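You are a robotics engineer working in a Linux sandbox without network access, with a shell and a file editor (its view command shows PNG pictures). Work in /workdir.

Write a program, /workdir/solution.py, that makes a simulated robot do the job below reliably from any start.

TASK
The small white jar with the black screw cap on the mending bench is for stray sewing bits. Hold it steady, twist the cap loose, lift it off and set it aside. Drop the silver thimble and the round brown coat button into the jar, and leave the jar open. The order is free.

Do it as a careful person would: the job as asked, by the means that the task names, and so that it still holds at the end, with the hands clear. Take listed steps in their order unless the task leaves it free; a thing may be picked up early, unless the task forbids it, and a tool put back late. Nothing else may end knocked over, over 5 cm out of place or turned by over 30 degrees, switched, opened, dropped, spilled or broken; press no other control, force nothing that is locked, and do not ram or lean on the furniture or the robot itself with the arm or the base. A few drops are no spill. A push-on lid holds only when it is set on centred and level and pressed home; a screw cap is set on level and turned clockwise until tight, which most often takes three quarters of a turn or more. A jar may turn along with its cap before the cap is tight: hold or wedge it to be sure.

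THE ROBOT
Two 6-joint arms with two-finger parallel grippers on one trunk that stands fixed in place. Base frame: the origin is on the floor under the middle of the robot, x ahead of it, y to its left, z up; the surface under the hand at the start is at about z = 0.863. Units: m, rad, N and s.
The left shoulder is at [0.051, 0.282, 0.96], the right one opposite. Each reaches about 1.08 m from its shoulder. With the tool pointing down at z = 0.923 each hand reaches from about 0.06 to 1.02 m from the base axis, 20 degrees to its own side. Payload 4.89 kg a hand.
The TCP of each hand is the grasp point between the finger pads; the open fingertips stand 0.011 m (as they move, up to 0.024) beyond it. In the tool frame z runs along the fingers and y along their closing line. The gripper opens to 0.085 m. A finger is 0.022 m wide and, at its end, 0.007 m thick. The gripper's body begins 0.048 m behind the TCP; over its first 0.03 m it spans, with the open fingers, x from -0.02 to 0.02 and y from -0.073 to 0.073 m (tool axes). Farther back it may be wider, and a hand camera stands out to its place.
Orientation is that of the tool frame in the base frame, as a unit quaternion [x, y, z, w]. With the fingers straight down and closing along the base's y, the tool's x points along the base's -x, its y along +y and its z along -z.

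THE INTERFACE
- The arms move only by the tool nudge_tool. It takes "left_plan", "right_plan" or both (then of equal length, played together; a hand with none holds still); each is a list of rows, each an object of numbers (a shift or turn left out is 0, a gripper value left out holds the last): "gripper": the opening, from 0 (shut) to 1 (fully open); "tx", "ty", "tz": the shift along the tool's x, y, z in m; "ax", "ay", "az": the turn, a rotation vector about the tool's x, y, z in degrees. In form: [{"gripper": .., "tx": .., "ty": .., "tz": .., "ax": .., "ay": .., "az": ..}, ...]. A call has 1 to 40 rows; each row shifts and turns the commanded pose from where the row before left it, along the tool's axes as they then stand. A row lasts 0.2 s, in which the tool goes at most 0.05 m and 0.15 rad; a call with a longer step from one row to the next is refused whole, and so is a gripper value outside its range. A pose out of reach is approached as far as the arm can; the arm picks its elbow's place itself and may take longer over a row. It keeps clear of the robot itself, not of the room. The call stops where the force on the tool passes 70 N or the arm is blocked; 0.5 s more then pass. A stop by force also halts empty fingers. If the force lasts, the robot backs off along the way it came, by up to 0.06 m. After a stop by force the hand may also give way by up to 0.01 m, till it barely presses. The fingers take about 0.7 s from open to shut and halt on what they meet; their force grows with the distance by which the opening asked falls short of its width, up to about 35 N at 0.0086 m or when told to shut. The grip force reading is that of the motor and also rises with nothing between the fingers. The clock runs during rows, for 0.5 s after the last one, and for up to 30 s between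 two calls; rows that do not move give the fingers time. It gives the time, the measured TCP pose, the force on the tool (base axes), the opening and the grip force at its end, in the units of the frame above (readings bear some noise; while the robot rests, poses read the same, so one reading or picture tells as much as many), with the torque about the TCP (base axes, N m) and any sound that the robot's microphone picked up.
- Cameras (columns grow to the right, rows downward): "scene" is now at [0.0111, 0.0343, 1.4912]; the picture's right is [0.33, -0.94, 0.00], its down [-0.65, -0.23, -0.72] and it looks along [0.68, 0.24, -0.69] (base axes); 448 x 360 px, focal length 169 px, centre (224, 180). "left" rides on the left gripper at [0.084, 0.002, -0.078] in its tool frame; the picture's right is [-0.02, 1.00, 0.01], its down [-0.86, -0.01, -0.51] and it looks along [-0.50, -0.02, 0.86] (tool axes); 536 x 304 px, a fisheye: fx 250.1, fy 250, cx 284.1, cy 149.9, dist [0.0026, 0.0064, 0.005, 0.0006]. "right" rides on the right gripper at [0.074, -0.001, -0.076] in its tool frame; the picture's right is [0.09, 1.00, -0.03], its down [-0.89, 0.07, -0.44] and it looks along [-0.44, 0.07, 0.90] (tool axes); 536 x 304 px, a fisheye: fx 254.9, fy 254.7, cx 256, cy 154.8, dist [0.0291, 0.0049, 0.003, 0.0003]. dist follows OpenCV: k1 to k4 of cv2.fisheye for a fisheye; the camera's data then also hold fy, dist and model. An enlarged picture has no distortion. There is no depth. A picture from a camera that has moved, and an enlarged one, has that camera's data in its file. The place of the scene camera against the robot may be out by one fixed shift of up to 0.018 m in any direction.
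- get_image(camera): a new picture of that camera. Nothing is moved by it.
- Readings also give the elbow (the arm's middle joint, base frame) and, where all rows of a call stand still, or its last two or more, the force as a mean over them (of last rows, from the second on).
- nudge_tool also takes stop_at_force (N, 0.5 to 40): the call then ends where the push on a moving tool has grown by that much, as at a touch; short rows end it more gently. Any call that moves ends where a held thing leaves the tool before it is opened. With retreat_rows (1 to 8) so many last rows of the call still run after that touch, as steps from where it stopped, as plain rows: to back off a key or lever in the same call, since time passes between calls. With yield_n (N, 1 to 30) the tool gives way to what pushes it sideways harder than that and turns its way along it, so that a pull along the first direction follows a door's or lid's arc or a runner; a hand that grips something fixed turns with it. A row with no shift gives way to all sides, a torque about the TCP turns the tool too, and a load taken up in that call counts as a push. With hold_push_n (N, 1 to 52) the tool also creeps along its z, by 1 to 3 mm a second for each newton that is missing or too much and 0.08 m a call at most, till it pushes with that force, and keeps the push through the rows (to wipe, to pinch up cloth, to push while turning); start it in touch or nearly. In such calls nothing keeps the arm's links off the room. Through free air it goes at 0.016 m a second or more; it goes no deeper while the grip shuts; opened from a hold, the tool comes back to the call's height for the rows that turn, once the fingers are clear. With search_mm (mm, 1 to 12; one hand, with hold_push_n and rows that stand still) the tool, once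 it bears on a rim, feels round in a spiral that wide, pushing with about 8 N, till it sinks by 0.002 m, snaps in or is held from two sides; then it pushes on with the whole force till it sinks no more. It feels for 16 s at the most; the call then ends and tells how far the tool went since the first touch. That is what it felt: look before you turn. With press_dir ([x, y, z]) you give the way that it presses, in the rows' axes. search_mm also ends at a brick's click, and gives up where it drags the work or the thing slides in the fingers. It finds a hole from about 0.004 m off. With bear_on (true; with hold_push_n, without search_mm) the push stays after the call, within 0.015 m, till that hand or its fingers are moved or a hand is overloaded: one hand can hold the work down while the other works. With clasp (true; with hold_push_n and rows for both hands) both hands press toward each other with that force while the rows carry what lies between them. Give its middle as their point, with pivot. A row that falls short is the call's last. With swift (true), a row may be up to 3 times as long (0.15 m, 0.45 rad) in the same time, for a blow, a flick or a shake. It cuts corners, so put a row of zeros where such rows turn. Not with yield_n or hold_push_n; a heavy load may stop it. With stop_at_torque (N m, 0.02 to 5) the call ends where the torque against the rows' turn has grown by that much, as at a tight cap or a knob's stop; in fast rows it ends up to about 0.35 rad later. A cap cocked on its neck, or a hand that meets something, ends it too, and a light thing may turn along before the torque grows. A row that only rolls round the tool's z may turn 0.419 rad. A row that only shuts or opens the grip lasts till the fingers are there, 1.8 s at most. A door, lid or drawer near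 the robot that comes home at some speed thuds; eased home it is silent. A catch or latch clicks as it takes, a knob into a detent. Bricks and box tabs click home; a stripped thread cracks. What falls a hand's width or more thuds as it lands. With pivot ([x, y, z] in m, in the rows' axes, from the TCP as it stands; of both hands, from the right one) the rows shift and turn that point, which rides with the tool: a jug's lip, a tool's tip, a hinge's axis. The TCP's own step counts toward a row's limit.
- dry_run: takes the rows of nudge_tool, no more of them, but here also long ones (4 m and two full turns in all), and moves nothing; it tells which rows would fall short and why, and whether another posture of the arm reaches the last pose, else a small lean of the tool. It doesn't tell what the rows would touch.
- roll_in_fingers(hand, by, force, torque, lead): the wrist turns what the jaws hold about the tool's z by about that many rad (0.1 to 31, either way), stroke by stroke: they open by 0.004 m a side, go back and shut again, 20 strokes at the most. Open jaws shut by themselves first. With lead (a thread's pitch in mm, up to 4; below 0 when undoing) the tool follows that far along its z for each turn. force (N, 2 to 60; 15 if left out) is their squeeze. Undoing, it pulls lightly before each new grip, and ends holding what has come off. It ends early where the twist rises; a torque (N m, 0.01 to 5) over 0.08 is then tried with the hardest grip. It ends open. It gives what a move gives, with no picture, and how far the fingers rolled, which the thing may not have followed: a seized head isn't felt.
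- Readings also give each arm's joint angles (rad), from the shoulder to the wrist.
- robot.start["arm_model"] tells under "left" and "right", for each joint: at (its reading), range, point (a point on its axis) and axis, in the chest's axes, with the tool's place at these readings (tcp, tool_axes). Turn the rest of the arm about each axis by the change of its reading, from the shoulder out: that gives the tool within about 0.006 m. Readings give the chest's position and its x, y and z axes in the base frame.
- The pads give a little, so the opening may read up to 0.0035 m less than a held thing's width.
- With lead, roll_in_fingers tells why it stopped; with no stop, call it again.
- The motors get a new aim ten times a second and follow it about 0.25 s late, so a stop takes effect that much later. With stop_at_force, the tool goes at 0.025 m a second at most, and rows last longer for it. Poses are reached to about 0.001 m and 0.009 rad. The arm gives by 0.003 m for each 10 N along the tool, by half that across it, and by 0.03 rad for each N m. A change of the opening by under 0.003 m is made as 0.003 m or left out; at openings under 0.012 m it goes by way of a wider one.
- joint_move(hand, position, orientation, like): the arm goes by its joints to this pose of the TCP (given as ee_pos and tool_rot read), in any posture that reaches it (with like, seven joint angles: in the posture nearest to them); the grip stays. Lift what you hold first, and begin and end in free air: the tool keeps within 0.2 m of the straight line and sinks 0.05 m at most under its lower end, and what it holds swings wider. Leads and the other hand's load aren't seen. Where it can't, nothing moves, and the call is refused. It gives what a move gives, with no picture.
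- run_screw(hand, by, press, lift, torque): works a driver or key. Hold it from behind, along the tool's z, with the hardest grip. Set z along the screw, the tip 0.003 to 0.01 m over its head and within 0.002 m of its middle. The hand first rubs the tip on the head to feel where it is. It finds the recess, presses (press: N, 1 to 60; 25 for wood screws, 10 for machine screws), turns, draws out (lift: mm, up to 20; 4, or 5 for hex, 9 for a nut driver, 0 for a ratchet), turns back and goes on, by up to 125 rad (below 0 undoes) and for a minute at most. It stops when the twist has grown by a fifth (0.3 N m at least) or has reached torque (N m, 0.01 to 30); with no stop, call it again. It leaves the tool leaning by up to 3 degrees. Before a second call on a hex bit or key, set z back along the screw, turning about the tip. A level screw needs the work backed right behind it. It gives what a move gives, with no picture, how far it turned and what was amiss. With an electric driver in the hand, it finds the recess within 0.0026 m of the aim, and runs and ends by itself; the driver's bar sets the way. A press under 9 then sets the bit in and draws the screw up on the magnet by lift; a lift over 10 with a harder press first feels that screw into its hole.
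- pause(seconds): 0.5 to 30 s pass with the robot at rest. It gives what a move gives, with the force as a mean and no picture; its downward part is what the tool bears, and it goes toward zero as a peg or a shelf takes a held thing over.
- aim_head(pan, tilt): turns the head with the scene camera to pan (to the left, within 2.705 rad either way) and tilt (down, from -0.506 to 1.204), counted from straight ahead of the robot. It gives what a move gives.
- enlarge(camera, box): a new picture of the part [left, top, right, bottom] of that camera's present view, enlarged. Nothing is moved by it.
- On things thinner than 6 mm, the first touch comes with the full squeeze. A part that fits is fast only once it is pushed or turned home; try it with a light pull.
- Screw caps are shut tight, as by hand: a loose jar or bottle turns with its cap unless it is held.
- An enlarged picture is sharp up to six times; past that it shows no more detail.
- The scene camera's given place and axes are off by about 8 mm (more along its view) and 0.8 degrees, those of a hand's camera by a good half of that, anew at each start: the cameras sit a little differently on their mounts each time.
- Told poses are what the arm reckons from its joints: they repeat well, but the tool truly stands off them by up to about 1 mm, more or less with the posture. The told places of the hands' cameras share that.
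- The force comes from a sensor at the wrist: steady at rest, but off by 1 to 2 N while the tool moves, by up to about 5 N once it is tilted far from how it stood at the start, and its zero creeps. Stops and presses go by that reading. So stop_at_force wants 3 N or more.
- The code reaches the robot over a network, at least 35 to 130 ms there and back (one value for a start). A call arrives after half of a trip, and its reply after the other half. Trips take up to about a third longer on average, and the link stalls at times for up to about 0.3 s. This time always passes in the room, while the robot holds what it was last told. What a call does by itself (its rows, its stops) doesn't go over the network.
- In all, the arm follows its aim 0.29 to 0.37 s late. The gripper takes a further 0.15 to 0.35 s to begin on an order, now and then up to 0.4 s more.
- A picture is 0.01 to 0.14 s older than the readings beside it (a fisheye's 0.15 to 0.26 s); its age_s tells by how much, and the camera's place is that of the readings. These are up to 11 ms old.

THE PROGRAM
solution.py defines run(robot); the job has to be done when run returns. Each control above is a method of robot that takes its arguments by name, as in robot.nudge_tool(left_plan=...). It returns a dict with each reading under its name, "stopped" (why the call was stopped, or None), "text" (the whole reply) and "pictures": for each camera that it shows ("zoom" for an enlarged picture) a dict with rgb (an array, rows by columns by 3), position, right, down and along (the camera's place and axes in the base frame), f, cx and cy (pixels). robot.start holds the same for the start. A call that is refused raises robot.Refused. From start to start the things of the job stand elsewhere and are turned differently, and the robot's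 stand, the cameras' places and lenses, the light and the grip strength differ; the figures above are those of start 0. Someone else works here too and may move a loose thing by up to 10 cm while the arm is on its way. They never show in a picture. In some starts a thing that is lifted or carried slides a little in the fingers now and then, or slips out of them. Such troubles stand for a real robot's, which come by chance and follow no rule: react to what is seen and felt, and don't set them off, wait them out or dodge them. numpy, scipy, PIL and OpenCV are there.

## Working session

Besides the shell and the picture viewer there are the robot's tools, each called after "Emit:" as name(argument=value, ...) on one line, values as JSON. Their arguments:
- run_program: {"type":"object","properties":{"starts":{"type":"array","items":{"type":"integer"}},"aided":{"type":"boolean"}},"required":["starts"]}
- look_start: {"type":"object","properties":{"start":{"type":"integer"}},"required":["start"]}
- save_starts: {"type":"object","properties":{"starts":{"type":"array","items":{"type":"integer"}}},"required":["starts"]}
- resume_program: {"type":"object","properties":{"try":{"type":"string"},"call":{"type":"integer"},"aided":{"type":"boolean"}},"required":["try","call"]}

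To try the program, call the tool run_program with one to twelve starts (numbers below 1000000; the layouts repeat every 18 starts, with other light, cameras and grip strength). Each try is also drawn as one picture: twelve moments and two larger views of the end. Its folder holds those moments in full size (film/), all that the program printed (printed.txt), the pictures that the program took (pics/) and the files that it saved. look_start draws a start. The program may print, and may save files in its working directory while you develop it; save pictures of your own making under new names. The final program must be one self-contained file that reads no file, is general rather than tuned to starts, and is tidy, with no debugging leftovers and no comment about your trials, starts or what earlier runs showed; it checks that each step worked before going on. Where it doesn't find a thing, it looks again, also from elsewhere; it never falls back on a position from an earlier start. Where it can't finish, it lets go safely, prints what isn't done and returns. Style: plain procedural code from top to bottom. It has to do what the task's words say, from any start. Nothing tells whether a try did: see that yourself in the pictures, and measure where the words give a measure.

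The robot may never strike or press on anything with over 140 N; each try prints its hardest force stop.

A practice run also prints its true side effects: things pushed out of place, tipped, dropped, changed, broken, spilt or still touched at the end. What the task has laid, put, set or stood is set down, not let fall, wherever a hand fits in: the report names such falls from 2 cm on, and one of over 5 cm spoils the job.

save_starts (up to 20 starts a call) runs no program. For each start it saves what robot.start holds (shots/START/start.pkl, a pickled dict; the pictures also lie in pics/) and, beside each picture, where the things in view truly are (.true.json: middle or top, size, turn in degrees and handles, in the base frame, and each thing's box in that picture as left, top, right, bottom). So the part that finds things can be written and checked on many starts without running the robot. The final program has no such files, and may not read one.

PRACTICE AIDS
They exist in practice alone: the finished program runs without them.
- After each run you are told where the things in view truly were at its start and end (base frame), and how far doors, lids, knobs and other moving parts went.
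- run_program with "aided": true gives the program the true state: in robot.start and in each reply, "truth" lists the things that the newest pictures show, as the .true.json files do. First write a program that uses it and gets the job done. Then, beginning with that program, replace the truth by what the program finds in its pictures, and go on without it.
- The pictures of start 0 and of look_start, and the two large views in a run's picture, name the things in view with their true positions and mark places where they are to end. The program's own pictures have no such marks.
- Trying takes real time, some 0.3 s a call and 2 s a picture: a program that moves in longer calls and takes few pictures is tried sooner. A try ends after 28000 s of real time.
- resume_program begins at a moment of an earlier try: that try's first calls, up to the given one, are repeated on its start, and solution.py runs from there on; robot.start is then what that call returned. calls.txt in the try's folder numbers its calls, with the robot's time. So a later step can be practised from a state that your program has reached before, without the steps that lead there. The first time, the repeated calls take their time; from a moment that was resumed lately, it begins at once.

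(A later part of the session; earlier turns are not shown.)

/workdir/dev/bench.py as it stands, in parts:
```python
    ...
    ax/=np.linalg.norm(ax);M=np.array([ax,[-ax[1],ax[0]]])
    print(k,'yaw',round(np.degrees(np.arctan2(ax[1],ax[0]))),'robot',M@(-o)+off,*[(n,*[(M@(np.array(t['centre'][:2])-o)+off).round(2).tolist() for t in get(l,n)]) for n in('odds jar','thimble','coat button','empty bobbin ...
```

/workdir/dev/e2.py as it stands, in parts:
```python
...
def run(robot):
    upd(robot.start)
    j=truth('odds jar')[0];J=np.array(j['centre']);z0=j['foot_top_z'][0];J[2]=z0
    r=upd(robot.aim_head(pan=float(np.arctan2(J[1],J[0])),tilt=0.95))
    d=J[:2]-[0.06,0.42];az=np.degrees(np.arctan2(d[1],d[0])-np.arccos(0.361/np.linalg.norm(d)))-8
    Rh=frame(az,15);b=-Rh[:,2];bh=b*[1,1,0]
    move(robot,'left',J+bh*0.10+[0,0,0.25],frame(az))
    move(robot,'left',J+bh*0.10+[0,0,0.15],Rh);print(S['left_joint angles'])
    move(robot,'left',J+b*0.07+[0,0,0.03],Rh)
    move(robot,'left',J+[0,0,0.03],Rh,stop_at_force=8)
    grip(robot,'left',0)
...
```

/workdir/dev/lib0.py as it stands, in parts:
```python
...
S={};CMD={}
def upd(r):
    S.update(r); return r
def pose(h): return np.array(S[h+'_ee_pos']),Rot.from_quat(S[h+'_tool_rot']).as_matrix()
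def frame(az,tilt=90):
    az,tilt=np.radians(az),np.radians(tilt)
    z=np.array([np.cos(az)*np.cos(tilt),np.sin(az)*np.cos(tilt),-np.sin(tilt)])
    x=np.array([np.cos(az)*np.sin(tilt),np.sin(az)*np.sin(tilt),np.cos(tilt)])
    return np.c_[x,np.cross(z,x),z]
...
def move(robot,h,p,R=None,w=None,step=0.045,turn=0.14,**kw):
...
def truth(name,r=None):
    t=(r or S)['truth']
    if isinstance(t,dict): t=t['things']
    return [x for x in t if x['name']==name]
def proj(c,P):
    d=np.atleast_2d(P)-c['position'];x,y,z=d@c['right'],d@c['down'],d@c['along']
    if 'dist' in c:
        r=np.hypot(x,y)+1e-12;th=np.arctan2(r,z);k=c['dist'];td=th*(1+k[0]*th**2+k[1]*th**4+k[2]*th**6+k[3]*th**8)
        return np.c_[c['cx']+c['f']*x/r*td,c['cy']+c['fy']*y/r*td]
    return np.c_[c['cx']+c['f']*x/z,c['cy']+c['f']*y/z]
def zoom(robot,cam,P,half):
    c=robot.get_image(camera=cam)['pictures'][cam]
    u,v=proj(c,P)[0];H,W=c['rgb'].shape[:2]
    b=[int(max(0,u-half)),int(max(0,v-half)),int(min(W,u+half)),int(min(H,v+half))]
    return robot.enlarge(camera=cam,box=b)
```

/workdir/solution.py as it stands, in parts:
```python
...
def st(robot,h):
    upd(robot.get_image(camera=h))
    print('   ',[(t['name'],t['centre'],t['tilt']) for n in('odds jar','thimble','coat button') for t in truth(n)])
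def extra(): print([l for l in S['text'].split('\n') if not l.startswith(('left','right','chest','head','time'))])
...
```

View /workdir/dev/m1.png

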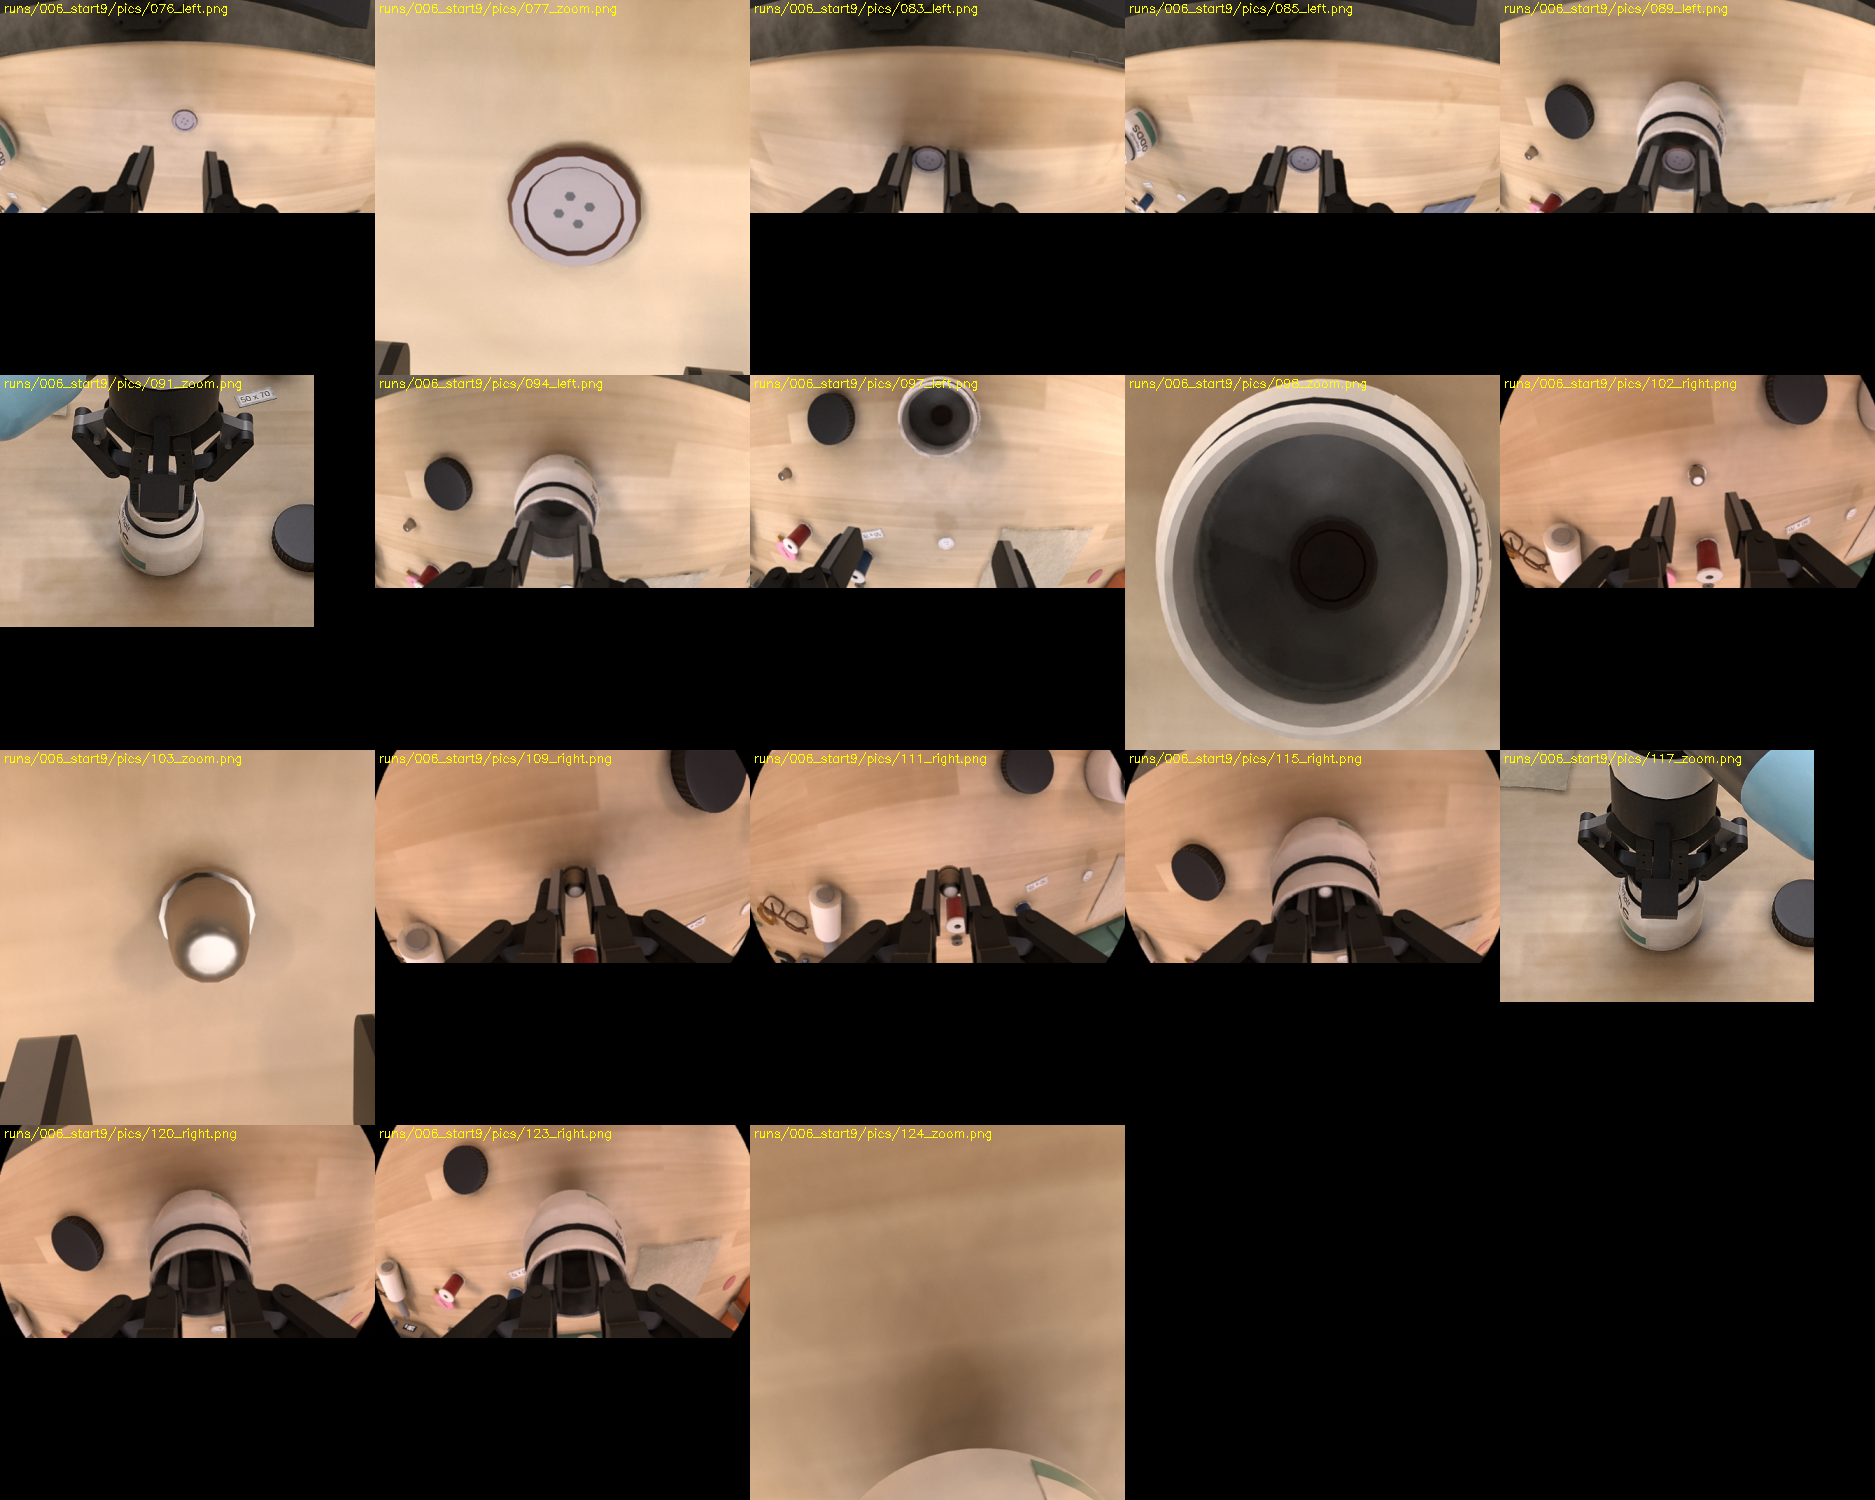

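```bash
cd /workdir && cat > dev/e4.py <<'E'
T=[]
def note(r):
    for t in r.get('truth',[]):
        for o in T:
            if o['name']==t['name'] and np.linalg.norm(np.subtract(o['centre'],t['centre']))<0.004: break
        else: T.append(t)
    return r
LOG=[]
def run(robot):
    upd(note(robot.start))
    M={}
    for h in('left','right'):
        p,R=pose(h);c=S['pictures'][h]
        M[h]=dict(c,position=R.T@(c['position']-p),**{k:R.T@c[k] for k in('right','down','along')})
    def wide(cam,tag=''):
        r=note(robot.get_image(camera=cam));LOG.append((tag,'wide',cam,None,r['pictures'][cam],r['truth']));return r['pictures'][cam]
    def cur(cam):
        if cam=='scene':return sc
        p,R=pose(cam);c=M[cam]
        return dict(c,position=R@c['position']+p,**{k:R@c[k] for k in('right','down','along')})
    def zm(cam,t,half,tag):
        c=cur(cam);P=np.array(t['centre']);u,v=proj(c,P)[0];H,W=c['rgb'].shape[:2]
        if not(5<u<W-5 and 5<v<H-5):return
        hp=max(half*c['f']/np.linalg.norm(P-c['position']),30 if cam=='scene' else 45)
        b=[int(max(0,u-hp)),int(max(0,v-hp)),int(min(W,u+hp)),int(min(H,v+hp))]
        try:r=note(robot.enlarge(camera=cam,box=b))
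        except robot.Refused as e: print(e);return
        LOG.append((tag,'zoom',cam,t,r['pictures']['zoom'],r['truth']))
    def go(h,p,R):
        move(robot,h,p,R);upd(robot.pause(seconds=0.5))
    j=truth('odds jar')[0];J=np.array(j['centre']);z0=j['foot_top_z'][0];J[2]=z0
    upd(robot.aim_head(pan=0.0,tilt=0.9))
    go('left',J+[0.03,0.22,0.29],frame(180,75));go('right',J+[0.08,-0.2,0.29],frame(180,75))
    sc=wide('scene');wide('left');wide('right')
    zm('scene',j,0.1,'far');zm('right',j,0.1,'far')
    for dy in(-0.22,):zm('scene',dict(name='area',centre=J+[0.2,dy,0]),0.2,'far')
    small=[t for t in T if t['name'] in('thimble','coat button','empty bobbin')]
    for t in small:
        for cam in('scene','left' if t['name']=='coat button' else 'right'):zm(cam,t,0.04,'far')
    for t in sorted(small,key=lambda t:t['name'])+[j]:
        h='left' if t['centre'][1]>J[1]+0.1 else 'right'
        P=np.array(t['centre']);P[2]=z0
        if h=='right' and pose('left')[0][1]<J[1]+0.3: go('left',J+[0.08,0.36,0.29],frame(180))
        go(h,P+[0,0,0.14 if t is j else 0.11],frame(180))
        if t['name']=='thimble':wide(h,'near')
        zm(h,t,0.06 if t is j else 0.035,'near')
        if h=='left':go(h,J+[0.08,0.36,0.29],frame(180))
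        elif t['name']=='coat button':go(h,J+[0.08,-0.2,0.2],frame(180))
    pickle.dump((LOG,T,z0),open('data.pkl','wb'))
E
(cat dev/lib0.py | sed "s/^    print(tag,h.*/    pass/"; cat dev/e4.py) > solution.py
```

```text
(no output)
```

Emit:
run_program(starts=[36,37,38,39,40,41,42,44,46,47,50,52], aided=true)

```text
start 36: the program ran to its end; ended at 33 s after 44 calls; force stops 0; side effects: none; picture: runs/007_start36/film.png
truly, at the start (base frame, m): odds jar middle [0.396, 0.011, 0.9], turned -174.0 degrees; thimble middle [0.606, -0.027, 0.873], turned -161.0 degrees; coat button middle [0.264, 0.353, 0.865], turned 66.0 degrees; heat press clamp lever middle [0.733, 0.446, 1.076], turned to 100.0 degrees (shut 0.0, open 100.0); odds jar cap middle [0.396, 0.011, 0.932], turned -174.0 degrees; cocktail napkin middle [0.592, 0.194, 0.864], its own corners [[0.499, 0.283, 0.864], [0.503, 0.106, 0.864], [0.68, 0.108, 0.864], [0.676, 0.285, 0.864]], 100% lying open; presser foot lever middle [0.795, 0.294, 1.026], slid to 0.0002 (shut 0.0, open 0.015); iron-on patch middle [0.608, 0.417, 0.864], turned -161.0 degrees; needle bar middle [0.78, 0.253, 0.992], slid to -0.0 (shut 0.0, open 0.014); shuttle cover middle [0.711, 0.247, 0.904], turned to -0.0 degrees (shut 0.0, open 80.0); iron-on patch middle [0.521, 0.486, 0.864], turned 160.0 degrees; thread spool middle [0.512, -0.109, 0.888], turned -137.0 degrees; heat press dial middle [0.627, 0.526, 0.894], turned to 0.0 degrees (shut 0.0, open 200.0); size tab middle [0.496, -0.045, 0.864], turned -120.0 degrees; coat button middle [0.577, 0.034, 0.865], turned -175.0 degrees; thread spool middle [0.548, -0.233, 0.888], turned -132.0 degrees
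truly, at the end (base frame, m): odds jar middle [0.396, 0.011, 0.9], turned -174.0 degrees; thimble middle [0.606, -0.027, 0.873], turned -161.0 degrees; coat button middle [0.264, 0.353, 0.865], turned 66.0 degrees; odds jar cap middle [0.396, 0.011, 0.932], turned -174.0 degrees; size tab middle [0.496, -0.045, 0.864], turned -120.0 degrees; thread spool middle [0.512, -0.109, 0.888], turned -137.0 degrees; coat button middle [0.577, 0.034, 0.865], turned -175.0 degrees; heat press clamp lever middle [0.733, 0.446, 1.076], turned to 100.0 degrees (shut 0.0, open 100.0); empty bobbin middle [0.627, -0.104, 0.869], turned 146.0 degrees; cocktail napkin middle [0.592, 0.194, 0.864], its own corners [[0.499, 0.283, 0.864], [0.503, 0.106, 0.864], [0.68, 0.108, 0.864], [0.676, 0.285, 0.864]], 100% lying open; thread spool middle [0.548, -0.233, 0.888], turned -132.0 degrees; iron-on patch middle [0.521, 0.486, 0.864], turned 160.0 degrees; iron-on patch middle [0.608, 0.417, 0.864], turned -161.0 degrees; heat press dial middle [0.627, 0.526, 0.894], turned to 0.0 degrees (shut 0.0, open 200.0); stitch count dial middle [0.728, 0.028, 0.901], turned to 0.0 degrees (shut 0.0, open 90.0); presser foot lever middle [0.795, 0.294, 1.026], slid to 0.0002 (shut 0.0, open 0.015)
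truly, parts that move: heat press clamp lever turns from 0 (shut) to 100 (open) degrees: 100 at the start, 100 to 100 on the way, 100 at the end; presser foot lever slides from 0 (shut) to 15 (open) mm: 0.2 at the start, 0.2 to 0.2 on the way, 0.2 at the end; needle bar slides from 0 (shut) to 14 (open) mm: -0 at the start, -0 to -0 on the way, -0 at the end; shuttle cover turns from 0 (shut) to 80 (open) degrees: -0 at the start, -0 to -0 on the way, -0 at the end; heat press dial turns from 0 (shut) to 200 (open) degrees: 0 at the start, 0 to 0 on the way, 0 at the end; bobbin winder slides from 0 (shut) to 14 (open) mm: 0 at the start, 0 to 0 on the way, 0 at the end; sewing machine run switch turns from -10 (shut) to 10 (open) degrees: -10 at the start, -10 to -10 on the way, -10 at the end; sewing machine handwheel turns from 0 (shut) to 360 (open) degrees: 0 at the start, 0 to 0 on the way, 0 at the end

start 37: the program ran to its end; ended at 34 s after 45 calls; force stops 0; side effects: none; picture: runs/007_start37/film.png
truly, at the start (base frame, m): odds jar middle [0.32, -0.022, 0.888], turned 174.0 degrees; thimble middle [0.383, -0.026, 0.861], turned 12.0 degrees; coat button middle [0.387, 0.013, 0.853], turned -67.0 degrees; thread tension dial middle [0.744, 0.07, 1.087], turned to 90.0 degrees (shut 0.0, open 180.0); bobbin winder middle [0.765, -0.133, 1.129], slid to 0.0 (shut 0.0, open 0.014); thread spool middle [0.485, -0.263, 0.877], turned -148.0 degrees; thread spool middle [0.551, -0.177, 0.877], turned -166.0 degrees; sewing machine run switch middle [0.729, -0.144, 0.977], turned to -10.0 degrees (shut -10.0, open 10.0); sewing machine handwheel middle [0.792, -0.212, 1.062], turned to 0.0 degrees (shut 0.0, open 360.0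); heat press clamp lever middle [0.759, 0.344, 1.065], turned to 100.0 degrees (shut 0.0, open 100.0); empty bobbin middle [0.558, -0.255, 0.858], turned 154.0 degrees; presser foot lever middle [0.803, 0.185, 1.015], slid to 0.0002 (shut 0.0, open 0.015); needle bar middle [0.783, 0.146, 0.98], slid to -0.0 (shut 0.0, open 0.014); empty bobbin middle [0.634, -0.188, 0.858], turned -139.0 degrees; size tab middle [0.405, -0.162, 0.852], turned -59.0 degrees; sewing machine power switch middle [0.704, -0.166, 0.89], turned to -10.0 degrees (shut -10.0, open 10.0)
truly, at the end (base frame, m): odds jar middle [0.32, -0.022, 0.888], turned 174.0 degrees; thimble middle [0.383, -0.026, 0.861], turned 12.0 degrees; coat button middle [0.387, 0.013, 0.853], turned -67.0 degrees; odds jar cap middle [0.32, -0.022, 0.921], turned 174.0 degrees; coat button middle [0.476, -0.044, 0.853], turned 178.0 degrees; size tab middle [0.405, -0.162, 0.852], turned -59.0 degrees; thread spool middle [0.551, -0.177, 0.877], turned -166.0 degrees; thread spool middle [0.485, -0.263, 0.877], turned -148.0 degrees; cocktail napkin middle [0.59, 0.11, 0.852], its own corners [[0.508, 0.209, 0.852], [0.49, 0.033, 0.852], [0.667, 0.014, 0.853], [0.684, 0.19, 0.853]], 100% lying open; iron-on patch middle [0.577, 0.303, 0.853], turned -114.0 degrees; empty bobbin middle [0.558, -0.255, 0.858], turned 154.0 degrees; iron-on patch middle [0.608, 0.38, 0.853], turned -138.0 degrees; heat press clamp lever middle [0.759, 0.344, 1.065], turned to 100.0 degrees (shut 0.0, open 100.0); empty bobbin middle [0.634, -0.188, 0.858], turned -139.0 degrees; denim offcut middle [0.583, 0.51, 0.853], its own corners [[0.514, 0.584, 0.853], [0.511, 0.446, 0.854], [0.648, 0.438, 0.853], [0.651, 0.575, 0.854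]], 100% lying open; heat press dial middle [0.664, 0.435, 0.883], turned to 0.0 degrees (shut 0.0, open 200.0)
truly, parts that move: thread tension dial turns from 0 (shut) to 180 (open) degrees: 90 at the start, 90 to 90 on the way, 90 at the end; bobbin winder slides from 0 (shut) to 14 (open) mm: 0 at the start, 0 to 0 on the way, 0 at the end; sewing machine run switch turns from -10 (shut) to 10 (open) degrees: -10 at the start, -10 to -10 on the way, -10 at the end; sewing machine handwheel turns from 0 (shut) to 360 (open) degrees: 0 at the start, 0 to 0 on the way, 0 at the end; heat press clamp lever turns from 0 (shut) to 100 (open) degrees: 100 at the start, 100 to 100 on the way, 100 at the end; presser foot lever slides from 0 (shut) to 15 (open) mm: 0.2 at the start, 0.2 to 0.2 on the way, 0.2 at the end; needle bar slides from 0 (shut) to 14 (open) mm: -0 at the start, -0 to -0 on the way, -0 at the end; sewing machine power switch turns from -10 (shut) to 10 (open) degrees: -10 at the start, -10 to -10 on the way, -10 at the end

start 38: the program ran to its end; ended at 33 s after 44 calls; force stops 0; side effects: none; picture: runs/007_start38/film.png
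truly, at the start (base frame, m): odds jar middle [0.269, -0.008, 0.89], turned -167.0 degrees; thimble middle [0.434, -0.161, 0.863], turned 110.0 degrees; coat button middle [0.393, 0.176, 0.855], turned 140.0 degrees; thread tension dial middle [0.707, 0.09, 1.088], turned to 90.0 degrees (shut 0.0, open 180.0); bobbin winder middle [0.737, -0.112, 1.131], slid to 0.0 (shut 0.0, open 0.014); heat press clamp lever middle [0.712, 0.364, 1.066], turned to 100.0 degrees (shut 0.0, open 100.0); sewing machine handwheel middle [0.767, -0.19, 1.063], turned to 0.0 degrees (shut 0.0, open 360.0); sewing machine run switch middle [0.701, -0.125, 0.978], turned to -10.0 degrees (shut -10.0, open 10.0); thread spool middle [0.473, -0.242, 0.878], turned 164.0 degrees; presser foot lever middle [0.762, 0.207, 1.017], slid to 0.0002 (shut 0.0, open 0.015); thread spool middle [0.541, -0.191, 0.878], turned 179.0 degrees; thread spool middle [0.785, -0.032, 1.148], turned -180.0 degrees; odds jar cap middle [0.269, -0.008, 0.922], turned -167.0 degrees; cocktail napkin middle [0.552, 0.124, 0.854], its own corners [[0.466, 0.219, 0.854], [0.455, 0.043, 0.854], [0.633, 0.031, 0.854], [0.643, 0.208, 0.854]], 100% lying open; shuttle cover middle [0.675, 0.167, 0.894], turned to -0.0 degrees (shut 0.0, open 80.0); iron-on patch middle [0.487, 0.332, 0.854], turned -108.0 degrees
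truly, at the end (base frame, m): odds jar middle [0.269, -0.008, 0.89], turned -167.0 degrees; thimble middle [0.434, -0.161, 0.863], turned 110.0 degrees; coat button middle [0.393, 0.176, 0.855], turned 140.0 degrees; odds jar cap middle [0.269, -0.008, 0.922], turned -167.0 degrees; size tab middle [0.401, -0.034, 0.854], turned -40.0 degrees; coat button middle [0.431, -0.035, 0.855], turned -180.0 degrees; iron-on patch middle [0.487, 0.332, 0.854], turned -108.0 degrees; thread spool middle [0.473, -0.242, 0.878], turned 164.0 degrees; cocktail napkin middle [0.552, 0.124, 0.854], its own corners [[0.466, 0.219, 0.854], [0.455, 0.043, 0.854], [0.633, 0.031, 0.854], [0.643, 0.208, 0.854]], 100% lying open; thread spool middle [0.541, -0.191, 0.878], turned 179.0 degrees; heat press clamp lever middle [0.712, 0.364, 1.066], turned to 100.0 degrees (shut 0.0, open 100.0); denim offcut middle [0.529, 0.523, 0.855], its own corners [[0.458, 0.594, 0.855], [0.46, 0.457, 0.856], [0.597, 0.454, 0.854], [0.595, 0.591, 0.856]], 100% lying open; empty bobbin middle [0.591, -0.18, 0.859], turned 176.0 degrees; iron-on patch middle [0.607, 0.308, 0.854], turned -170.0 degrees; empty bobbin middle [0.536, -0.291, 0.859], turned -178.0 degrees; sewing machine power switch middle [0.676, -0.148, 0.891], turned to -10.0 degrees (shut -10.0, open 10.0)
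truly, parts that move: thread tension dial turns from 0 (shut) to 180 (open) degrees: 90 at the start, 90 to 90 on the way, 90 at the end; bobbin winder slides from 0 (shut) to 14 (open) mm: 0 at the start, 0 to 0 on the way, 0 at the end; heat press clamp lever turns from 0 (shut) to 100 (open) degrees: 100 at the start, 100 to 100 on the way, 100 at the end; sewing machine handwheel turns from 0 (shut) to 360 (open) degrees: 0 at the start, 0 to 0 on the way, 0 at the end; sewing machine run switch turns from -10 (shut) to 10 (open) degrees: -10 at the start, -10 to -10 on the way, -10 at the end; presser foot lever slides from 0 (shut) to 15 (open) mm: 0.2 at the start, 0.2 to 0.2 on the way, 0.2 at the end; shuttle cover turns from 0 (shut) to 80 (open) degrees: -0 at the start, -0 to -0 on the way, -0 at the end; sewing machine power switch turns from -10 (shut) to 10 (open) degrees: -10 at the start, -10 to -10 on the way, -10 at the end

start 39: the program ran to its end; ended at 33 s after 44 calls; force stops 0; side effects: none; picture: runs/007_start39/film.png
truly, at the start (base frame, m): odds jar middle [0.277, 0.038, 0.891], turned -178.0 degrees; thimble middle [0.372, -0.263, 0.864], turned -79.0 degrees; coat button middle [0.355, 0.365, 0.856], turned -130.0 degrees; thread tension dial middle [0.735, 0.165, 1.089], turned to 90.0 degrees (shut 0.0, open 180.0); heat press clamp lever middle [0.734, 0.439, 1.067], turned to 100.0 degrees (shut 0.0, open 100.0); odds jar cap middle [0.277, 0.038, 0.923], turned -178.0 degrees; presser foot lever middle [0.787, 0.283, 1.017], slid to 0.0002 (shut 0.0, open 0.015); thread spool middle [0.496, -0.099, 0.879], turned -177.0 degrees; size tab middle [0.403, -0.081, 0.855], turned -136.0 degrees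; cocktail napkin middle [0.579, 0.195, 0.855], its own corners [[0.491, 0.289, 0.855], [0.485, 0.112, 0.855], [0.662, 0.104, 0.855], [0.668, 0.281, 0.855]], 100% lying open; iron-on patch middle [0.564, 0.405, 0.855], turned 177.0 degrees; shuttle cover middle [0.701, 0.241, 0.895], turned to -0.0 degrees (shut 0.0, open 80.0); coat button middle [0.436, 0.033, 0.856], turned -178.0 degrees; iron-on patch middle [0.499, 0.455, 0.855], turned 159.0 degrees; thread spool middle [0.531, -0.217, 0.879], turned 145.0 degrees; empty bobbin middle [0.565, -0.105, 0.86], turned 130.0 degrees
truly, at the end (base frame, m): odds jar middle [0.277, 0.038, 0.891], turned -178.0 degrees; thimble middle [0.372, -0.263, 0.864], turned -79.0 degrees; coat button middle [0.355, 0.365, 0.856], turned -130.0 degrees; odds jar cap middle [0.277, 0.038, 0.923], turned -178.0 degrees; coat button middle [0.436, 0.033, 0.856], turned -178.0 degrees; size tab middle [0.403, -0.081, 0.855], turned -136.0 degrees; thread spool middle [0.496, -0.099, 0.879], turned -177.0 degrees; iron-on patch middle [0.499, 0.455, 0.855], turned 159.0 degrees; empty bobbin middle [0.565, -0.105, 0.86], turned 130.0 degrees; iron-on patch middle [0.564, 0.405, 0.855], turned 177.0 degrees; cocktail napkin middle [0.579, 0.195, 0.855], its own corners [[0.491, 0.289, 0.855], [0.485, 0.112, 0.855], [0.662, 0.104, 0.855], [0.668, 0.281, 0.855]], 100% lying open; thread spool middle [0.531, -0.217, 0.879], turned 145.0 degrees; heat press clamp lever middle [0.734, 0.439, 1.067], turned to 100.0 degrees (shut 0.0, open 100.0); denim offcut middle [0.548, 0.594, 0.856], its own corners [[0.475, 0.664, 0.855], [0.48, 0.526, 0.856], [0.617, 0.527, 0.855], [0.612, 0.664, 0.857]], 100% lying open; empty bobbin middle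 [0.591, -0.206, 0.86], turned -132.0 degrees; sewing tape measure middle [0.517, -0.291, 0.862], turned 50.0 degrees
truly, parts that move: thread tension dial turns from 0 (shut) to 180 (open) degrees: 90 at the start, 90 to 90 on the way, 90 at the end; heat press clamp lever turns from 0 (shut) to 100 (open) degrees: 100 at the start, 100 to 100 on the way, 100 at the end; presser foot lever slides from 0 (shut) to 15 (open) mm: 0.2 at the start, 0.2 to 0.2 on the way, 0.2 at the end; shuttle cover turns from 0 (shut) to 80 (open) degrees: -0 at the start, -0 to -0 on the way, -0 at the end; sewing machine run switch turns from -10 (shut) to 10 (open) degrees: -10 at the start, -10 to -10 on the way, -10 at the end; heat press dial turns from 0 (shut) to 200 (open) degrees: 0 at the start, 0 to 0 on the way, 0 at the end; stitch count dial turns from 0 (shut) to 90 (open) degrees: 0 at the start, 0 to 0 on the way, 0 at the end; sewing machine handwheel turns from 0 (shut) to 360 (open) degrees: 0 at the start, 0 to 0 on the way, 0 at the end

start 40: the program ran to its end; ended at 36 s after 45 calls; force stops 0; side effects: none; picture: runs/007_start40/film.png
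truly, at the start (base frame, m): odds jar middle [0.233, 0.037, 0.89], turned 165.0 degrees; thimble middle [0.344, -0.121, 0.863], turned -120.0 degrees; coat button middle [0.304, 0.064, 0.855], turned -53.0 degrees; heat press clamp lever middle [0.714, 0.408, 1.066], turned to 100.0 degrees (shut 0.0, open 100.0); thread tension dial middle [0.703, 0.135, 1.088], turned to 90.0 degrees (shut 0.0, open 180.0); presser foot lever middle [0.76, 0.251, 1.017], slid to 0.0002 (shut 0.0, open 0.015); needle bar middle [0.741, 0.212, 0.982], slid to -0.0 (shut 0.0, open 0.014); bobbin winder middle [0.728, -0.068, 1.13], slid to 0.0 (shut 0.0, open 0.014); shuttle cover middle [0.673, 0.213, 0.894], turned to -0.0 degrees (shut 0.0, open 80.0); iron-on patch middle [0.599, 0.368, 0.854], turned -156.0 degrees; iron-on patch middle [0.489, 0.401, 0.854], turned 142.0 degrees; sewing machine handwheel middle [0.756, -0.147, 1.063], turned to 0.0 degrees (shut 0.0, open 360.0); thread spool middle [0.454, -0.109, 0.878], turned 142.0 degrees; thread spool middle [0.528, -0.147, 0.878], turned 135.0 degrees; cocktail napkin middle [0.549, 0.172, 0.854], its own corners [[0.465, 0.27, 0.854], [0.45, 0.093, 0.854], [0.627, 0.078, 0.854], [0.642, 0.254, 0.854]], 100% lying open; sewing machine run switch middle [0.692, -0.08, 0.978], turned to -10.0 degrees (shut -10.0, open 10.0)
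truly, at the end (base frame, m): odds jar middle [0.233, 0.037, 0.89], turned 165.0 degrees; thimble middle [0.344, -0.121, 0.863], turned -120.0 degrees; coat button middle [0.304, 0.064, 0.855], turned -53.0 degrees; odds jar cap middle [0.233, 0.037, 0.922], turned 165.0 degrees; size tab middle [0.339, 0.015, 0.854], turned -138.0 degrees; coat button middle [0.392, 0.017, 0.855], turned 179.0 degrees; thread spool middle [0.454, -0.109, 0.878], turned 142.0 degrees; iron-on patch middle [0.489, 0.401, 0.854], turned 142.0 degrees; thread spool middle [0.528, -0.147, 0.878], turned 135.0 degrees; cocktail napkin middle [0.549, 0.172, 0.854], its own corners [[0.465, 0.27, 0.854], [0.45, 0.093, 0.854], [0.627, 0.078, 0.854], [0.642, 0.254, 0.854]], 100% lying open; denim offcut middle [0.535, 0.572, 0.855], its own corners [[0.465, 0.645, 0.855], [0.464, 0.507, 0.856], [0.601, 0.501, 0.854], [0.602, 0.638, 0.856]], 100% lying open; iron-on patch middle [0.599, 0.368, 0.854], turned -156.0 degrees; heat press clamp lever middle [0.714, 0.408, 1.066], turned to 100.0 degrees (shut 0.0, open 100.0); heat press dial middle [0.617, 0.498, 0.884], turned to 0.0 degrees (shut 0.0, open 200.0); empty bobbin middle [0.601, -0.142, 0.859], turned -130.0 degrees; empty bobbin middle [0.554, -0.22, 0.859], turned -152.0 degrees
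truly, parts that move: heat press clamp lever turns from 0 (shut) to 100 (open) degrees: 100 at the start, 100 to 100 on the way, 100 at the end; thread tension dial turns from 0 (shut) to 180 (open) degrees: 90 at the start, 90 to 90 on the way, 90 at the end; presser foot lever slides from 0 (shut) to 15 (open) mm: 0.2 at the start, 0.2 to 0.2 on the way, 0.2 at the end; needle bar slides from 0 (shut) to 14 (open) mm: -0 at the start, -0 to -0 on the way, -0 at the end; bobbin winder slides from 0 (shut) to 14 (open) mm: 0 at the start, 0 to 0 on the way, 0 at the end; shuttle cover turns from 0 (shut) to 80 (open) degrees: -0 at the start, -0 to -0 on the way, -0 at the end; sewing machine handwheel turns from 0 (shut) to 360 (open) degrees: 0 at the start, 0 to 0 on the way, 0 at the end; sewing machine run switch turns from -10 (shut) to 10 (open) degrees: -10 at the start, -10 to -10 on the way, -10 at the end

start 41: the program ran to its end; ended at 34 s after 44 calls; force stops 0; side effects: none; picture: runs/007_start41/film.png
truly, at the start (base frame, m): odds jar middle [0.614, -0.111, 0.892], turned 175.0 degrees; thimble middle [0.7, -0.251, 0.866], turned 135.0 degrees; coat button middle [0.464, 0.232, 0.857], turned 142.0 degrees; odds jar cap middle [0.614, -0.111, 0.925], turned 175.0 degrees
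truly, at the end (base frame, m): odds jar middle [0.614, -0.111, 0.892], turned 175.0 degrees; thimble middle [0.7, -0.251, 0.866], turned 135.0 degrees; coat button middle [0.464, 0.232, 0.857], turned 142.0 degrees; odds jar cap middle [0.614, -0.111, 0.925], turned 175.0 degrees; size tab middle [0.749, -0.183, 0.856], turned -138.0 degrees; coat button middle [0.771, -0.086, 0.857], turned -173.0 degrees; thread spool middle [0.796, -0.217, 0.881], turned 154.0 degrees; heat press clamp lever middle [0.942, 0.333, 1.069], turned to 100.0 degrees (shut 0.0, open 100.0); empty bobbin middle [0.868, -0.207, 0.862], turned 169.0 degrees; thread spool middle [0.801, -0.32, 0.881], turned -118.0 degrees; cocktail napkin middle [0.808, 0.077, 0.856], its own corners [[0.713, 0.163, 0.856], [0.721, -0.013, 0.856], [0.898, -0.006, 0.857], [0.89, 0.171, 0.857]], 100% lying open; iron-on patch middle [0.8, 0.283, 0.857], turned 153.0 degrees; iron-on patch middle [0.76, 0.347, 0.857], turned 165.0 degrees; heat press dial middle [0.835, 0.41, 0.887], turned to 0.0 degrees (shut 0.0, open 200.0); presser foot lever middle [1.008, 0.182, 1.019], slid to 0.0002 (shut 0.0, open 0.015); needle bar middle [0.994, 0.141, 0.984], slid to -0.0 (shut 0.0, open 0.014)
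truly, parts that move: thread tension dial turns from 0 (shut) to 180 (open) degrees: 90 at the start, 90 to 90 on the way, 90 at the end; shuttle cover turns from 0 (shut) to 80 (open) degrees: -0 at the start, -0 to -0 on the way, -0 at the end; heat press clamp lever turns from 0 (shut) to 100 (open) degrees: 100 at the start, 100 to 100 on the way, 100 at the end; presser foot lever slides from 0 (shut) to 15 (open) mm: 0.2 at the start, 0.2 to 0.2 on the way, 0.2 at the end; stitch count dial turns from 0 (shut) to 90 (open) degrees: 0 at the start, 0 to 0 on the way, 0 at the end; heat press dial turns from 0 (shut) to 200 (open) degrees: 0 at the start, 0 to 0 on the way, 0 at the end; sewing machine run switch turns from -10 (shut) to 10 (open) degrees: -10 at the start, -10 to -10 on the way, -10 at the end; sewing machine handwheel turns from 0 (shut) to 360 (open) degrees: 0 at the start, 0 to 0 on the way, 0 at the end

start 42: the program ran to its end; ended at 30 s after 44 calls; force stops 0; side effects: none; picture: runs/007_start42/film.png
truly, at the start (base frame, m): odds jar middle [0.373, -0.112, 0.905], turned 168.0 degrees; thimble middle [0.449, -0.123, 0.878], turned 0.0 degrees; coat button middle [0.454, 0.116, 0.87], turned -4.0 degrees; thread spool middle [0.53, -0.282, 0.893], turned 146.0 degrees; thread spool middle [0.559, -0.366, 0.893], turned 174.0 degrees; odds jar cap middle [0.373, -0.112, 0.937], turned 168.0 degrees; size tab middle [0.473, -0.18, 0.869], turned -151.0 degrees; coat button middle [0.531, -0.152, 0.87], turned 175.0 degrees; sewing machine run switch middle [0.792, -0.267, 0.993], turned to -10.0 degrees (shut -10.0, open 10.0); sewing tape measure middle [0.594, -0.464, 0.876], turned 2.0 degrees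; empty bobbin middle [0.646, -0.416, 0.874], turned 128.0 degrees; sewing machine handwheel middle [0.851, -0.338, 1.078], turned to 0.0 degrees (shut 0.0, open 360.0); empty bobbin middle [0.695, -0.337, 0.874], turned 148.0 degrees; thread tension dial middle [0.818, -0.053, 1.103], turned to 90.0 degrees (shut 0.0, open 180.0); sewing machine power switch middle [0.765, -0.288, 0.906], turned to -10.0 degrees (shut -10.0, open 10.0); heat press clamp lever middle [0.848, 0.219, 1.081], turned to 100.0 degrees (shut 0.0, open 100.0)
truly, at the end (base frame, m): odds jar middle [0.373, -0.112, 0.905], turned 168.0 degrees; thimble middle [0.449, -0.123, 0.878], turned 0.0 degrees; coat button middle [0.454, 0.116, 0.87], turned -4.0 degrees; odds jar cap middle [0.373, -0.112, 0.937], turned 168.0 degrees; size tab middle [0.473, -0.18, 0.869], turned -151.0 degrees; coat button middle [0.531, -0.152, 0.87], turned 175.0 degrees; thread spool middle [0.53, -0.282, 0.893], turned 146.0 degrees; thread spool middle [0.559, -0.366, 0.893], turned 174.0 degrees; cocktail napkin middle [0.666, -0.006, 0.869], its own corners [[0.59, 0.098, 0.869], [0.563, -0.077, 0.869], [0.738, -0.105, 0.869], [0.765, 0.07, 0.869]], 100% lying open; iron-on patch middle [0.692, 0.2, 0.869], turned -130.0 degrees; iron-on patch middle [0.698, 0.268, 0.869], turned 145.0 degrees; denim offcut middle [0.681, 0.394, 0.87], its own corners [[0.617, 0.472, 0.87], [0.606, 0.335, 0.871], [0.742, 0.319, 0.869], [0.753, 0.456, 0.871]], 100% lying open; heat press clamp lever middle [0.848, 0.219, 1.081], turned to 100.0 degrees (shut 0.0, open 100.0); empty bobbin middle [0.695, -0.337, 0.874], turned 148.0 degrees; empty bobbin middle [0.646, -0.416, 0.874], turned 128.0 degrees; sewing tape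 measure middle [0.594, -0.464, 0.876], turned 2.0 degrees
truly, parts that move: sewing machine run switch turns from -10 (shut) to 10 (open) degrees: -10 at the start, -10 to -10 on the way, -10 at the end; sewing machine handwheel turns from 0 (shut) to 360 (open) degrees: 0 at the start, 0 to 0 on the way, 0 at the end; thread tension dial turns from 0 (shut) to 180 (open) degrees: 90 at the start, 90 to 90 on the way, 90 at the end; sewing machine power switch turns from -10 (shut) to 10 (open) degrees: -10 at the start, -10 to -10 on the way, -10 at the end; heat press clamp lever turns from 0 (shut) to 100 (open) degrees: 100 at the start, 100 to 100 on the way, 100 at the end; stitch count dial turns from 0 (shut) to 90 (open) degrees: 0 at the start, 0 to 0 on the way, 0 at the end; shuttle cover turns from 0 (shut) to 80 (open) degrees: -0 at the start, -0 to -0 on the way, -0 at the end; heat press dial turns from 0 (shut) to 200 (open) degrees: 0 at the start, 0 to 0 on the way, 0 at the end

start 44: the program ran to its end; ended at 33 s after 46 calls; force stops 0; side effects: none; picture: runs/007_start44/film.png
truly, at the start (base frame, m): odds jar middle [0.393, -0.001, 0.896], turned -171.0 degrees; thimble middle [0.327, -0.191, 0.87], turned -131.0 degrees; coat button middle [0.305, -0.037, 0.861], turned 19.0 degrees; thread tension dial middle [0.728, 0.153, 1.095], turned to 90.0 degrees (shut 0.0, open 180.0); odds jar cap middle [0.393, -0.001, 0.929], turned -171.0 degrees; cocktail napkin middle [0.572, 0.183, 0.861], its own corners [[0.485, 0.278, 0.861], [0.477, 0.101, 0.861], [0.655, 0.092, 0.861], [0.662, 0.269, 0.861]], 100% lying open; coat button middle [0.549, 0.025, 0.861], turned -179.0 degrees; bobbin winder middle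 [0.761, -0.05, 1.137], slid to 0.0 (shut 0.0, open 0.014); thread spool middle [0.808, 0.032, 1.155], turned -179.0 degrees; thread spool middle [0.489, -0.17, 0.885], turned -178.0 degrees; sewing tape measure middle [0.49, -0.335, 0.867], turned -85.0 degrees; needle bar middle [0.763, 0.231, 0.988], slid to -0.0 (shut 0.0, open 0.014); size tab middle [0.521, -0.045, 0.861], turned -117.0 degrees; lint roller middle [0.635, -0.387, 0.886], turned 133.0 degrees; shuttle cover middle [0.695, 0.229, 0.9], turned to -0.0 degrees (shut 0.0, open 80.0); sewing machine handwheel middle [0.792, -0.127, 1.07], turned to 0.0 degrees (shut 0.0, open 360.0)
truly, at the end (base frame, m): odds jar middle [0.393, -0.001, 0.896], turned -171.0 degrees; thimble middle [0.327, -0.191, 0.87], turned -131.0 degrees; coat button middle [0.305, -0.037, 0.861], turned 19.0 degrees; odds jar cap middle [0.393, -0.001, 0.929], turned -171.0 degrees; size tab middle [0.521, -0.045, 0.861], turned -117.0 degrees; thread spool middle [0.502, -0.119, 0.885], turned -133.0 degrees; coat button middle [0.549, 0.025, 0.861], turned -179.0 degrees; thread spool middle [0.489, -0.17, 0.885], turned -178.0 degrees; heat press clamp lever middle [0.729, 0.426, 1.073], turned to 100.0 degrees (shut 0.0, open 100.0); cocktail napkin middle [0.572, 0.183, 0.861], its own corners [[0.485, 0.278, 0.861], [0.477, 0.101, 0.861], [0.655, 0.092, 0.861], [0.662, 0.269, 0.861]], 100% lying open; iron-on patch middle [0.533, 0.399, 0.861], turned -179.0 degrees; empty bobbin middle [0.58, -0.203, 0.866], turned -168.0 degrees; iron-on patch middle [0.593, 0.409, 0.861], turned -167.0 degrees; stitch count dial middle [0.697, 0.009, 0.898], turned to 0.0 degrees (shut 0.0, open 90.0); empty bobbin middle [0.635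, -0.186, 0.866], turned -123.0 degrees; sewing machine power switch middle [0.701, -0.086, 0.898], turned to -10.0 degrees (shut -10.0, open 10.0)
truly, parts that move: thread tension dial turns from 0 (shut) to 180 (open) degrees: 90 at the start, 90 to 90 on the way, 90 at the end; bobbin winder slides from 0 (shut) to 14 (open) mm: 0 at the start, 0 to 0 on the way, 0 at the end; needle bar slides from 0 (shut) to 14 (open) mm: -0 at the start, -0 to -0 on the way, -0 at the end; shuttle cover turns from 0 (shut) to 80 (open) degrees: -0 at the start, -0 to -0 on the way, -0 at the end; sewing machine handwheel turns from 0 (shut) to 360 (open) degrees: 0 at the start, 0 to 0 on the way, 0 at the end; heat press clamp lever turns from 0 (shut) to 100 (open) degrees: 100 at the start, 100 to 100 on the way, 100 at the end; presser foot lever slides from 0 (shut) to 15 (open) mm: 0.2 at the start, 0.2 to 0.2 on the way, 0.2 at the end; sewing machine run switch turns from -10 (shut) to 10 (open) degrees: -10 at the start, -10 to -10 on the way, -10 at the end

start 46: the program ran to its end; ended at 28 s after 39 calls; force stops 0; side effects: none; picture: runs/007_start46/film.png
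truly, at the start (base frame, m): odds jar middle [0.597, -0.014, 0.887], turned 163.0 degrees; thimble middle [0.665, -0.074, 0.86], turned 166.0 degrees; coat button middle [0.51, 0.066, 0.852], turned -21.0 degrees; odds jar cap middle [0.597, -0.014, 0.919], turned 163.0 degrees; thread spool middle [0.643, -0.134, 0.875], turned 161.0 degrees; thread spool middle [0.717, -0.171, 0.875], turned 145.0 degrees; empty bobbin middle [0.758, -0.237, 0.856], turned -138.0 degrees; lint roller middle [0.737, -0.484, 0.876], turned -176.0 degrees
truly, at the end (base frame, m): odds jar middle [0.597, -0.014, 0.887], turned 163.0 degrees; thimble middle [0.665, -0.074, 0.86], turned 166.0 degrees; coat button middle [0.51, 0.066, 0.852], turned -21.0 degrees; odds jar cap middle [0.597, -0.014, 0.919], turned 163.0 degrees; thread spool middle [0.643, -0.134, 0.875], turned 161.0 degrees; size tab middle [0.71, -0.04, 0.851], turned -140.0 degrees; coat button middle [0.765, -0.024, 0.852], turned -179.0 degrees; thread spool middle [0.717, -0.171, 0.875], turned 145.0 degrees; heat press clamp lever middle [0.894, 0.411, 1.063], turned to 100.0 degrees (shut 0.0, open 100.0); cocktail napkin middle [0.738, 0.168, 0.851], its own corners [[0.65, 0.262, 0.851], [0.643, 0.086, 0.851], [0.82, 0.077, 0.851], [0.828, 0.254, 0.851]], 100% lying open; stitch count dial middle [0.862, -0.007, 0.888], turned to 0.0 degrees (shut 0.0, open 90.0); empty bobbin middle [0.796, -0.195, 0.856], turned -131.0 degrees; sewing machine power switch middle [0.866, -0.102, 0.888], turned to -10.0 degrees (shut -10.0, open 10.0); empty bobbin middle [0.758, -0.237, 0.856], turned -138.0 degrees; iron-on patch middle [0.692, 0.454, 0.851], turned -141.0 degrees; presser foot lever middle [0.946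, 0.255, 1.013], slid to 0.0002 (shut 0.0, open 0.015)
truly, parts that move: shuttle cover turns from 0 (shut) to 80 (open) degrees: -0 at the start, -0 to -0 on the way, -0 at the end; heat press clamp lever turns from 0 (shut) to 100 (open) degrees: 100 at the start, 100 to 100 on the way, 100 at the end; presser foot lever slides from 0 (shut) to 15 (open) mm: 0.2 at the start, 0.2 to 0.2 on the way, 0.2 at the end; stitch count dial turns from 0 (shut) to 90 (open) degrees: 0 at the start, 0 to 0 on the way, 0 at the end; sewing machine handwheel turns from 0 (shut) to 360 (open) degrees: 0 at the start, 0 to 0 on the way, 0 at the end; sewing machine run switch turns from -10 (shut) to 10 (open) degrees: -10 at the start, -10 to -10 on the way, -10 at the end; sewing machine power switch turns from -10 (shut) to 10 (open) degrees: -10 at the start, -10 to -10 on the way, -10 at the end; thread tension dial turns from 0 (shut) to 180 (open) degrees: 90 at the start, 90 to 90 on the way, 90 at the end

start 47: the program ran to its end; ended at 26 s after 39 calls; force stops 0; side effects: none; picture: runs/007_start47/film.png
truly, at the start (base frame, m): odds jar middle [0.399, -0.039, 0.903], turned -172.0 degrees; thimble middle [0.569, -0.109, 0.877], turned -144.0 degrees; coat button middle [0.384, 0.023, 0.868], turned -24.0 degrees; odds jar cap middle [0.399, -0.039, 0.936], turned -172.0 degrees; thread tension dial middle [0.745, 0.106, 1.102], turned to 90.0 degrees (shut 0.0, open 180.0); sewing machine handwheel middle [0.777, -0.179, 1.077], turned to 0.0 degrees (shut 0.0, open 360.0); bobbin winder middle [0.755, -0.098, 1.144], slid to 0.0 (shut 0.0, open 0.014); thread spool middle [0.488, -0.271, 0.892], turned 147.0 degrees; sewing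 tape measure middle [0.551, -0.299, 0.874], turned -117.0 degrees; cocktail napkin middle [0.593, 0.154, 0.867], its own corners [[0.517, 0.258, 0.867], [0.49, 0.083, 0.867], [0.665, 0.054, 0.868], [0.692, 0.229, 0.868]], 100% lying open; sewing machine run switch middle [0.718, -0.107, 0.992], turned to -10.0 degrees (shut -10.0, open 10.0); bobbins drawer middle [0.877, -0.408, 1.235], slid to -0.0 (shut 0.0, open 0.11); lint roller middle [0.529, -0.474, 0.892], turned 152.0 degrees; size tab middle [0.531, -0.06, 0.867], turned -91.0 degrees; label text dial middle [0.777, -0.361, 0.937], turned to 0.0 degrees (shut 0.0, open 180.0); empty bobbin middle [0.571, -0.198, 0.873], turned -141.0 degrees
truly, at the end (base frame, m): odds jar middle [0.399, -0.039, 0.903], turned -172.0 degrees; thimble middle [0.569, -0.109, 0.877], turned -144.0 degrees; coat button middle [0.384, 0.023, 0.868], turned -24.0 degrees; odds jar cap middle [0.399, -0.039, 0.936], turned -172.0 degrees; thread spool middle [0.469, -0.134, 0.892], turned 163.0 degrees; size tab middle [0.531, -0.06, 0.867], turned -91.0 degrees; coat button middle [0.597, -0.055, 0.868], turned 175.0 degrees; empty bobbin middle [0.571, -0.198, 0.873], turned -141.0 degrees; thread spool middle [0.488, -0.271, 0.892], turned 147.0 degrees; empty bobbin middle [0.609, -0.171, 0.873], turned 153.0 degrees; cocktail napkin middle [0.593, 0.154, 0.867], its own corners [[0.517, 0.258, 0.867], [0.49, 0.083, 0.867], [0.665, 0.054, 0.868], [0.692, 0.229, 0.868]], 100% lying open; heat press clamp lever middle [0.775, 0.378, 1.08], turned to 100.0 degrees (shut 0.0, open 100.0); stitch count dial middle [0.697, -0.033, 0.905], turned to 0.0 degrees (shut 0.0, open 90.0); iron-on patch middle [0.605, 0.345, 0.868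], turned -161.0 degrees; sewing machine power switch middle [0.691, -0.128, 0.905], turned to -10.0 degrees (shut -10.0, open 10.0); sewing tape measure middle [0.551, -0.299, 0.874], turned -117.0 degrees
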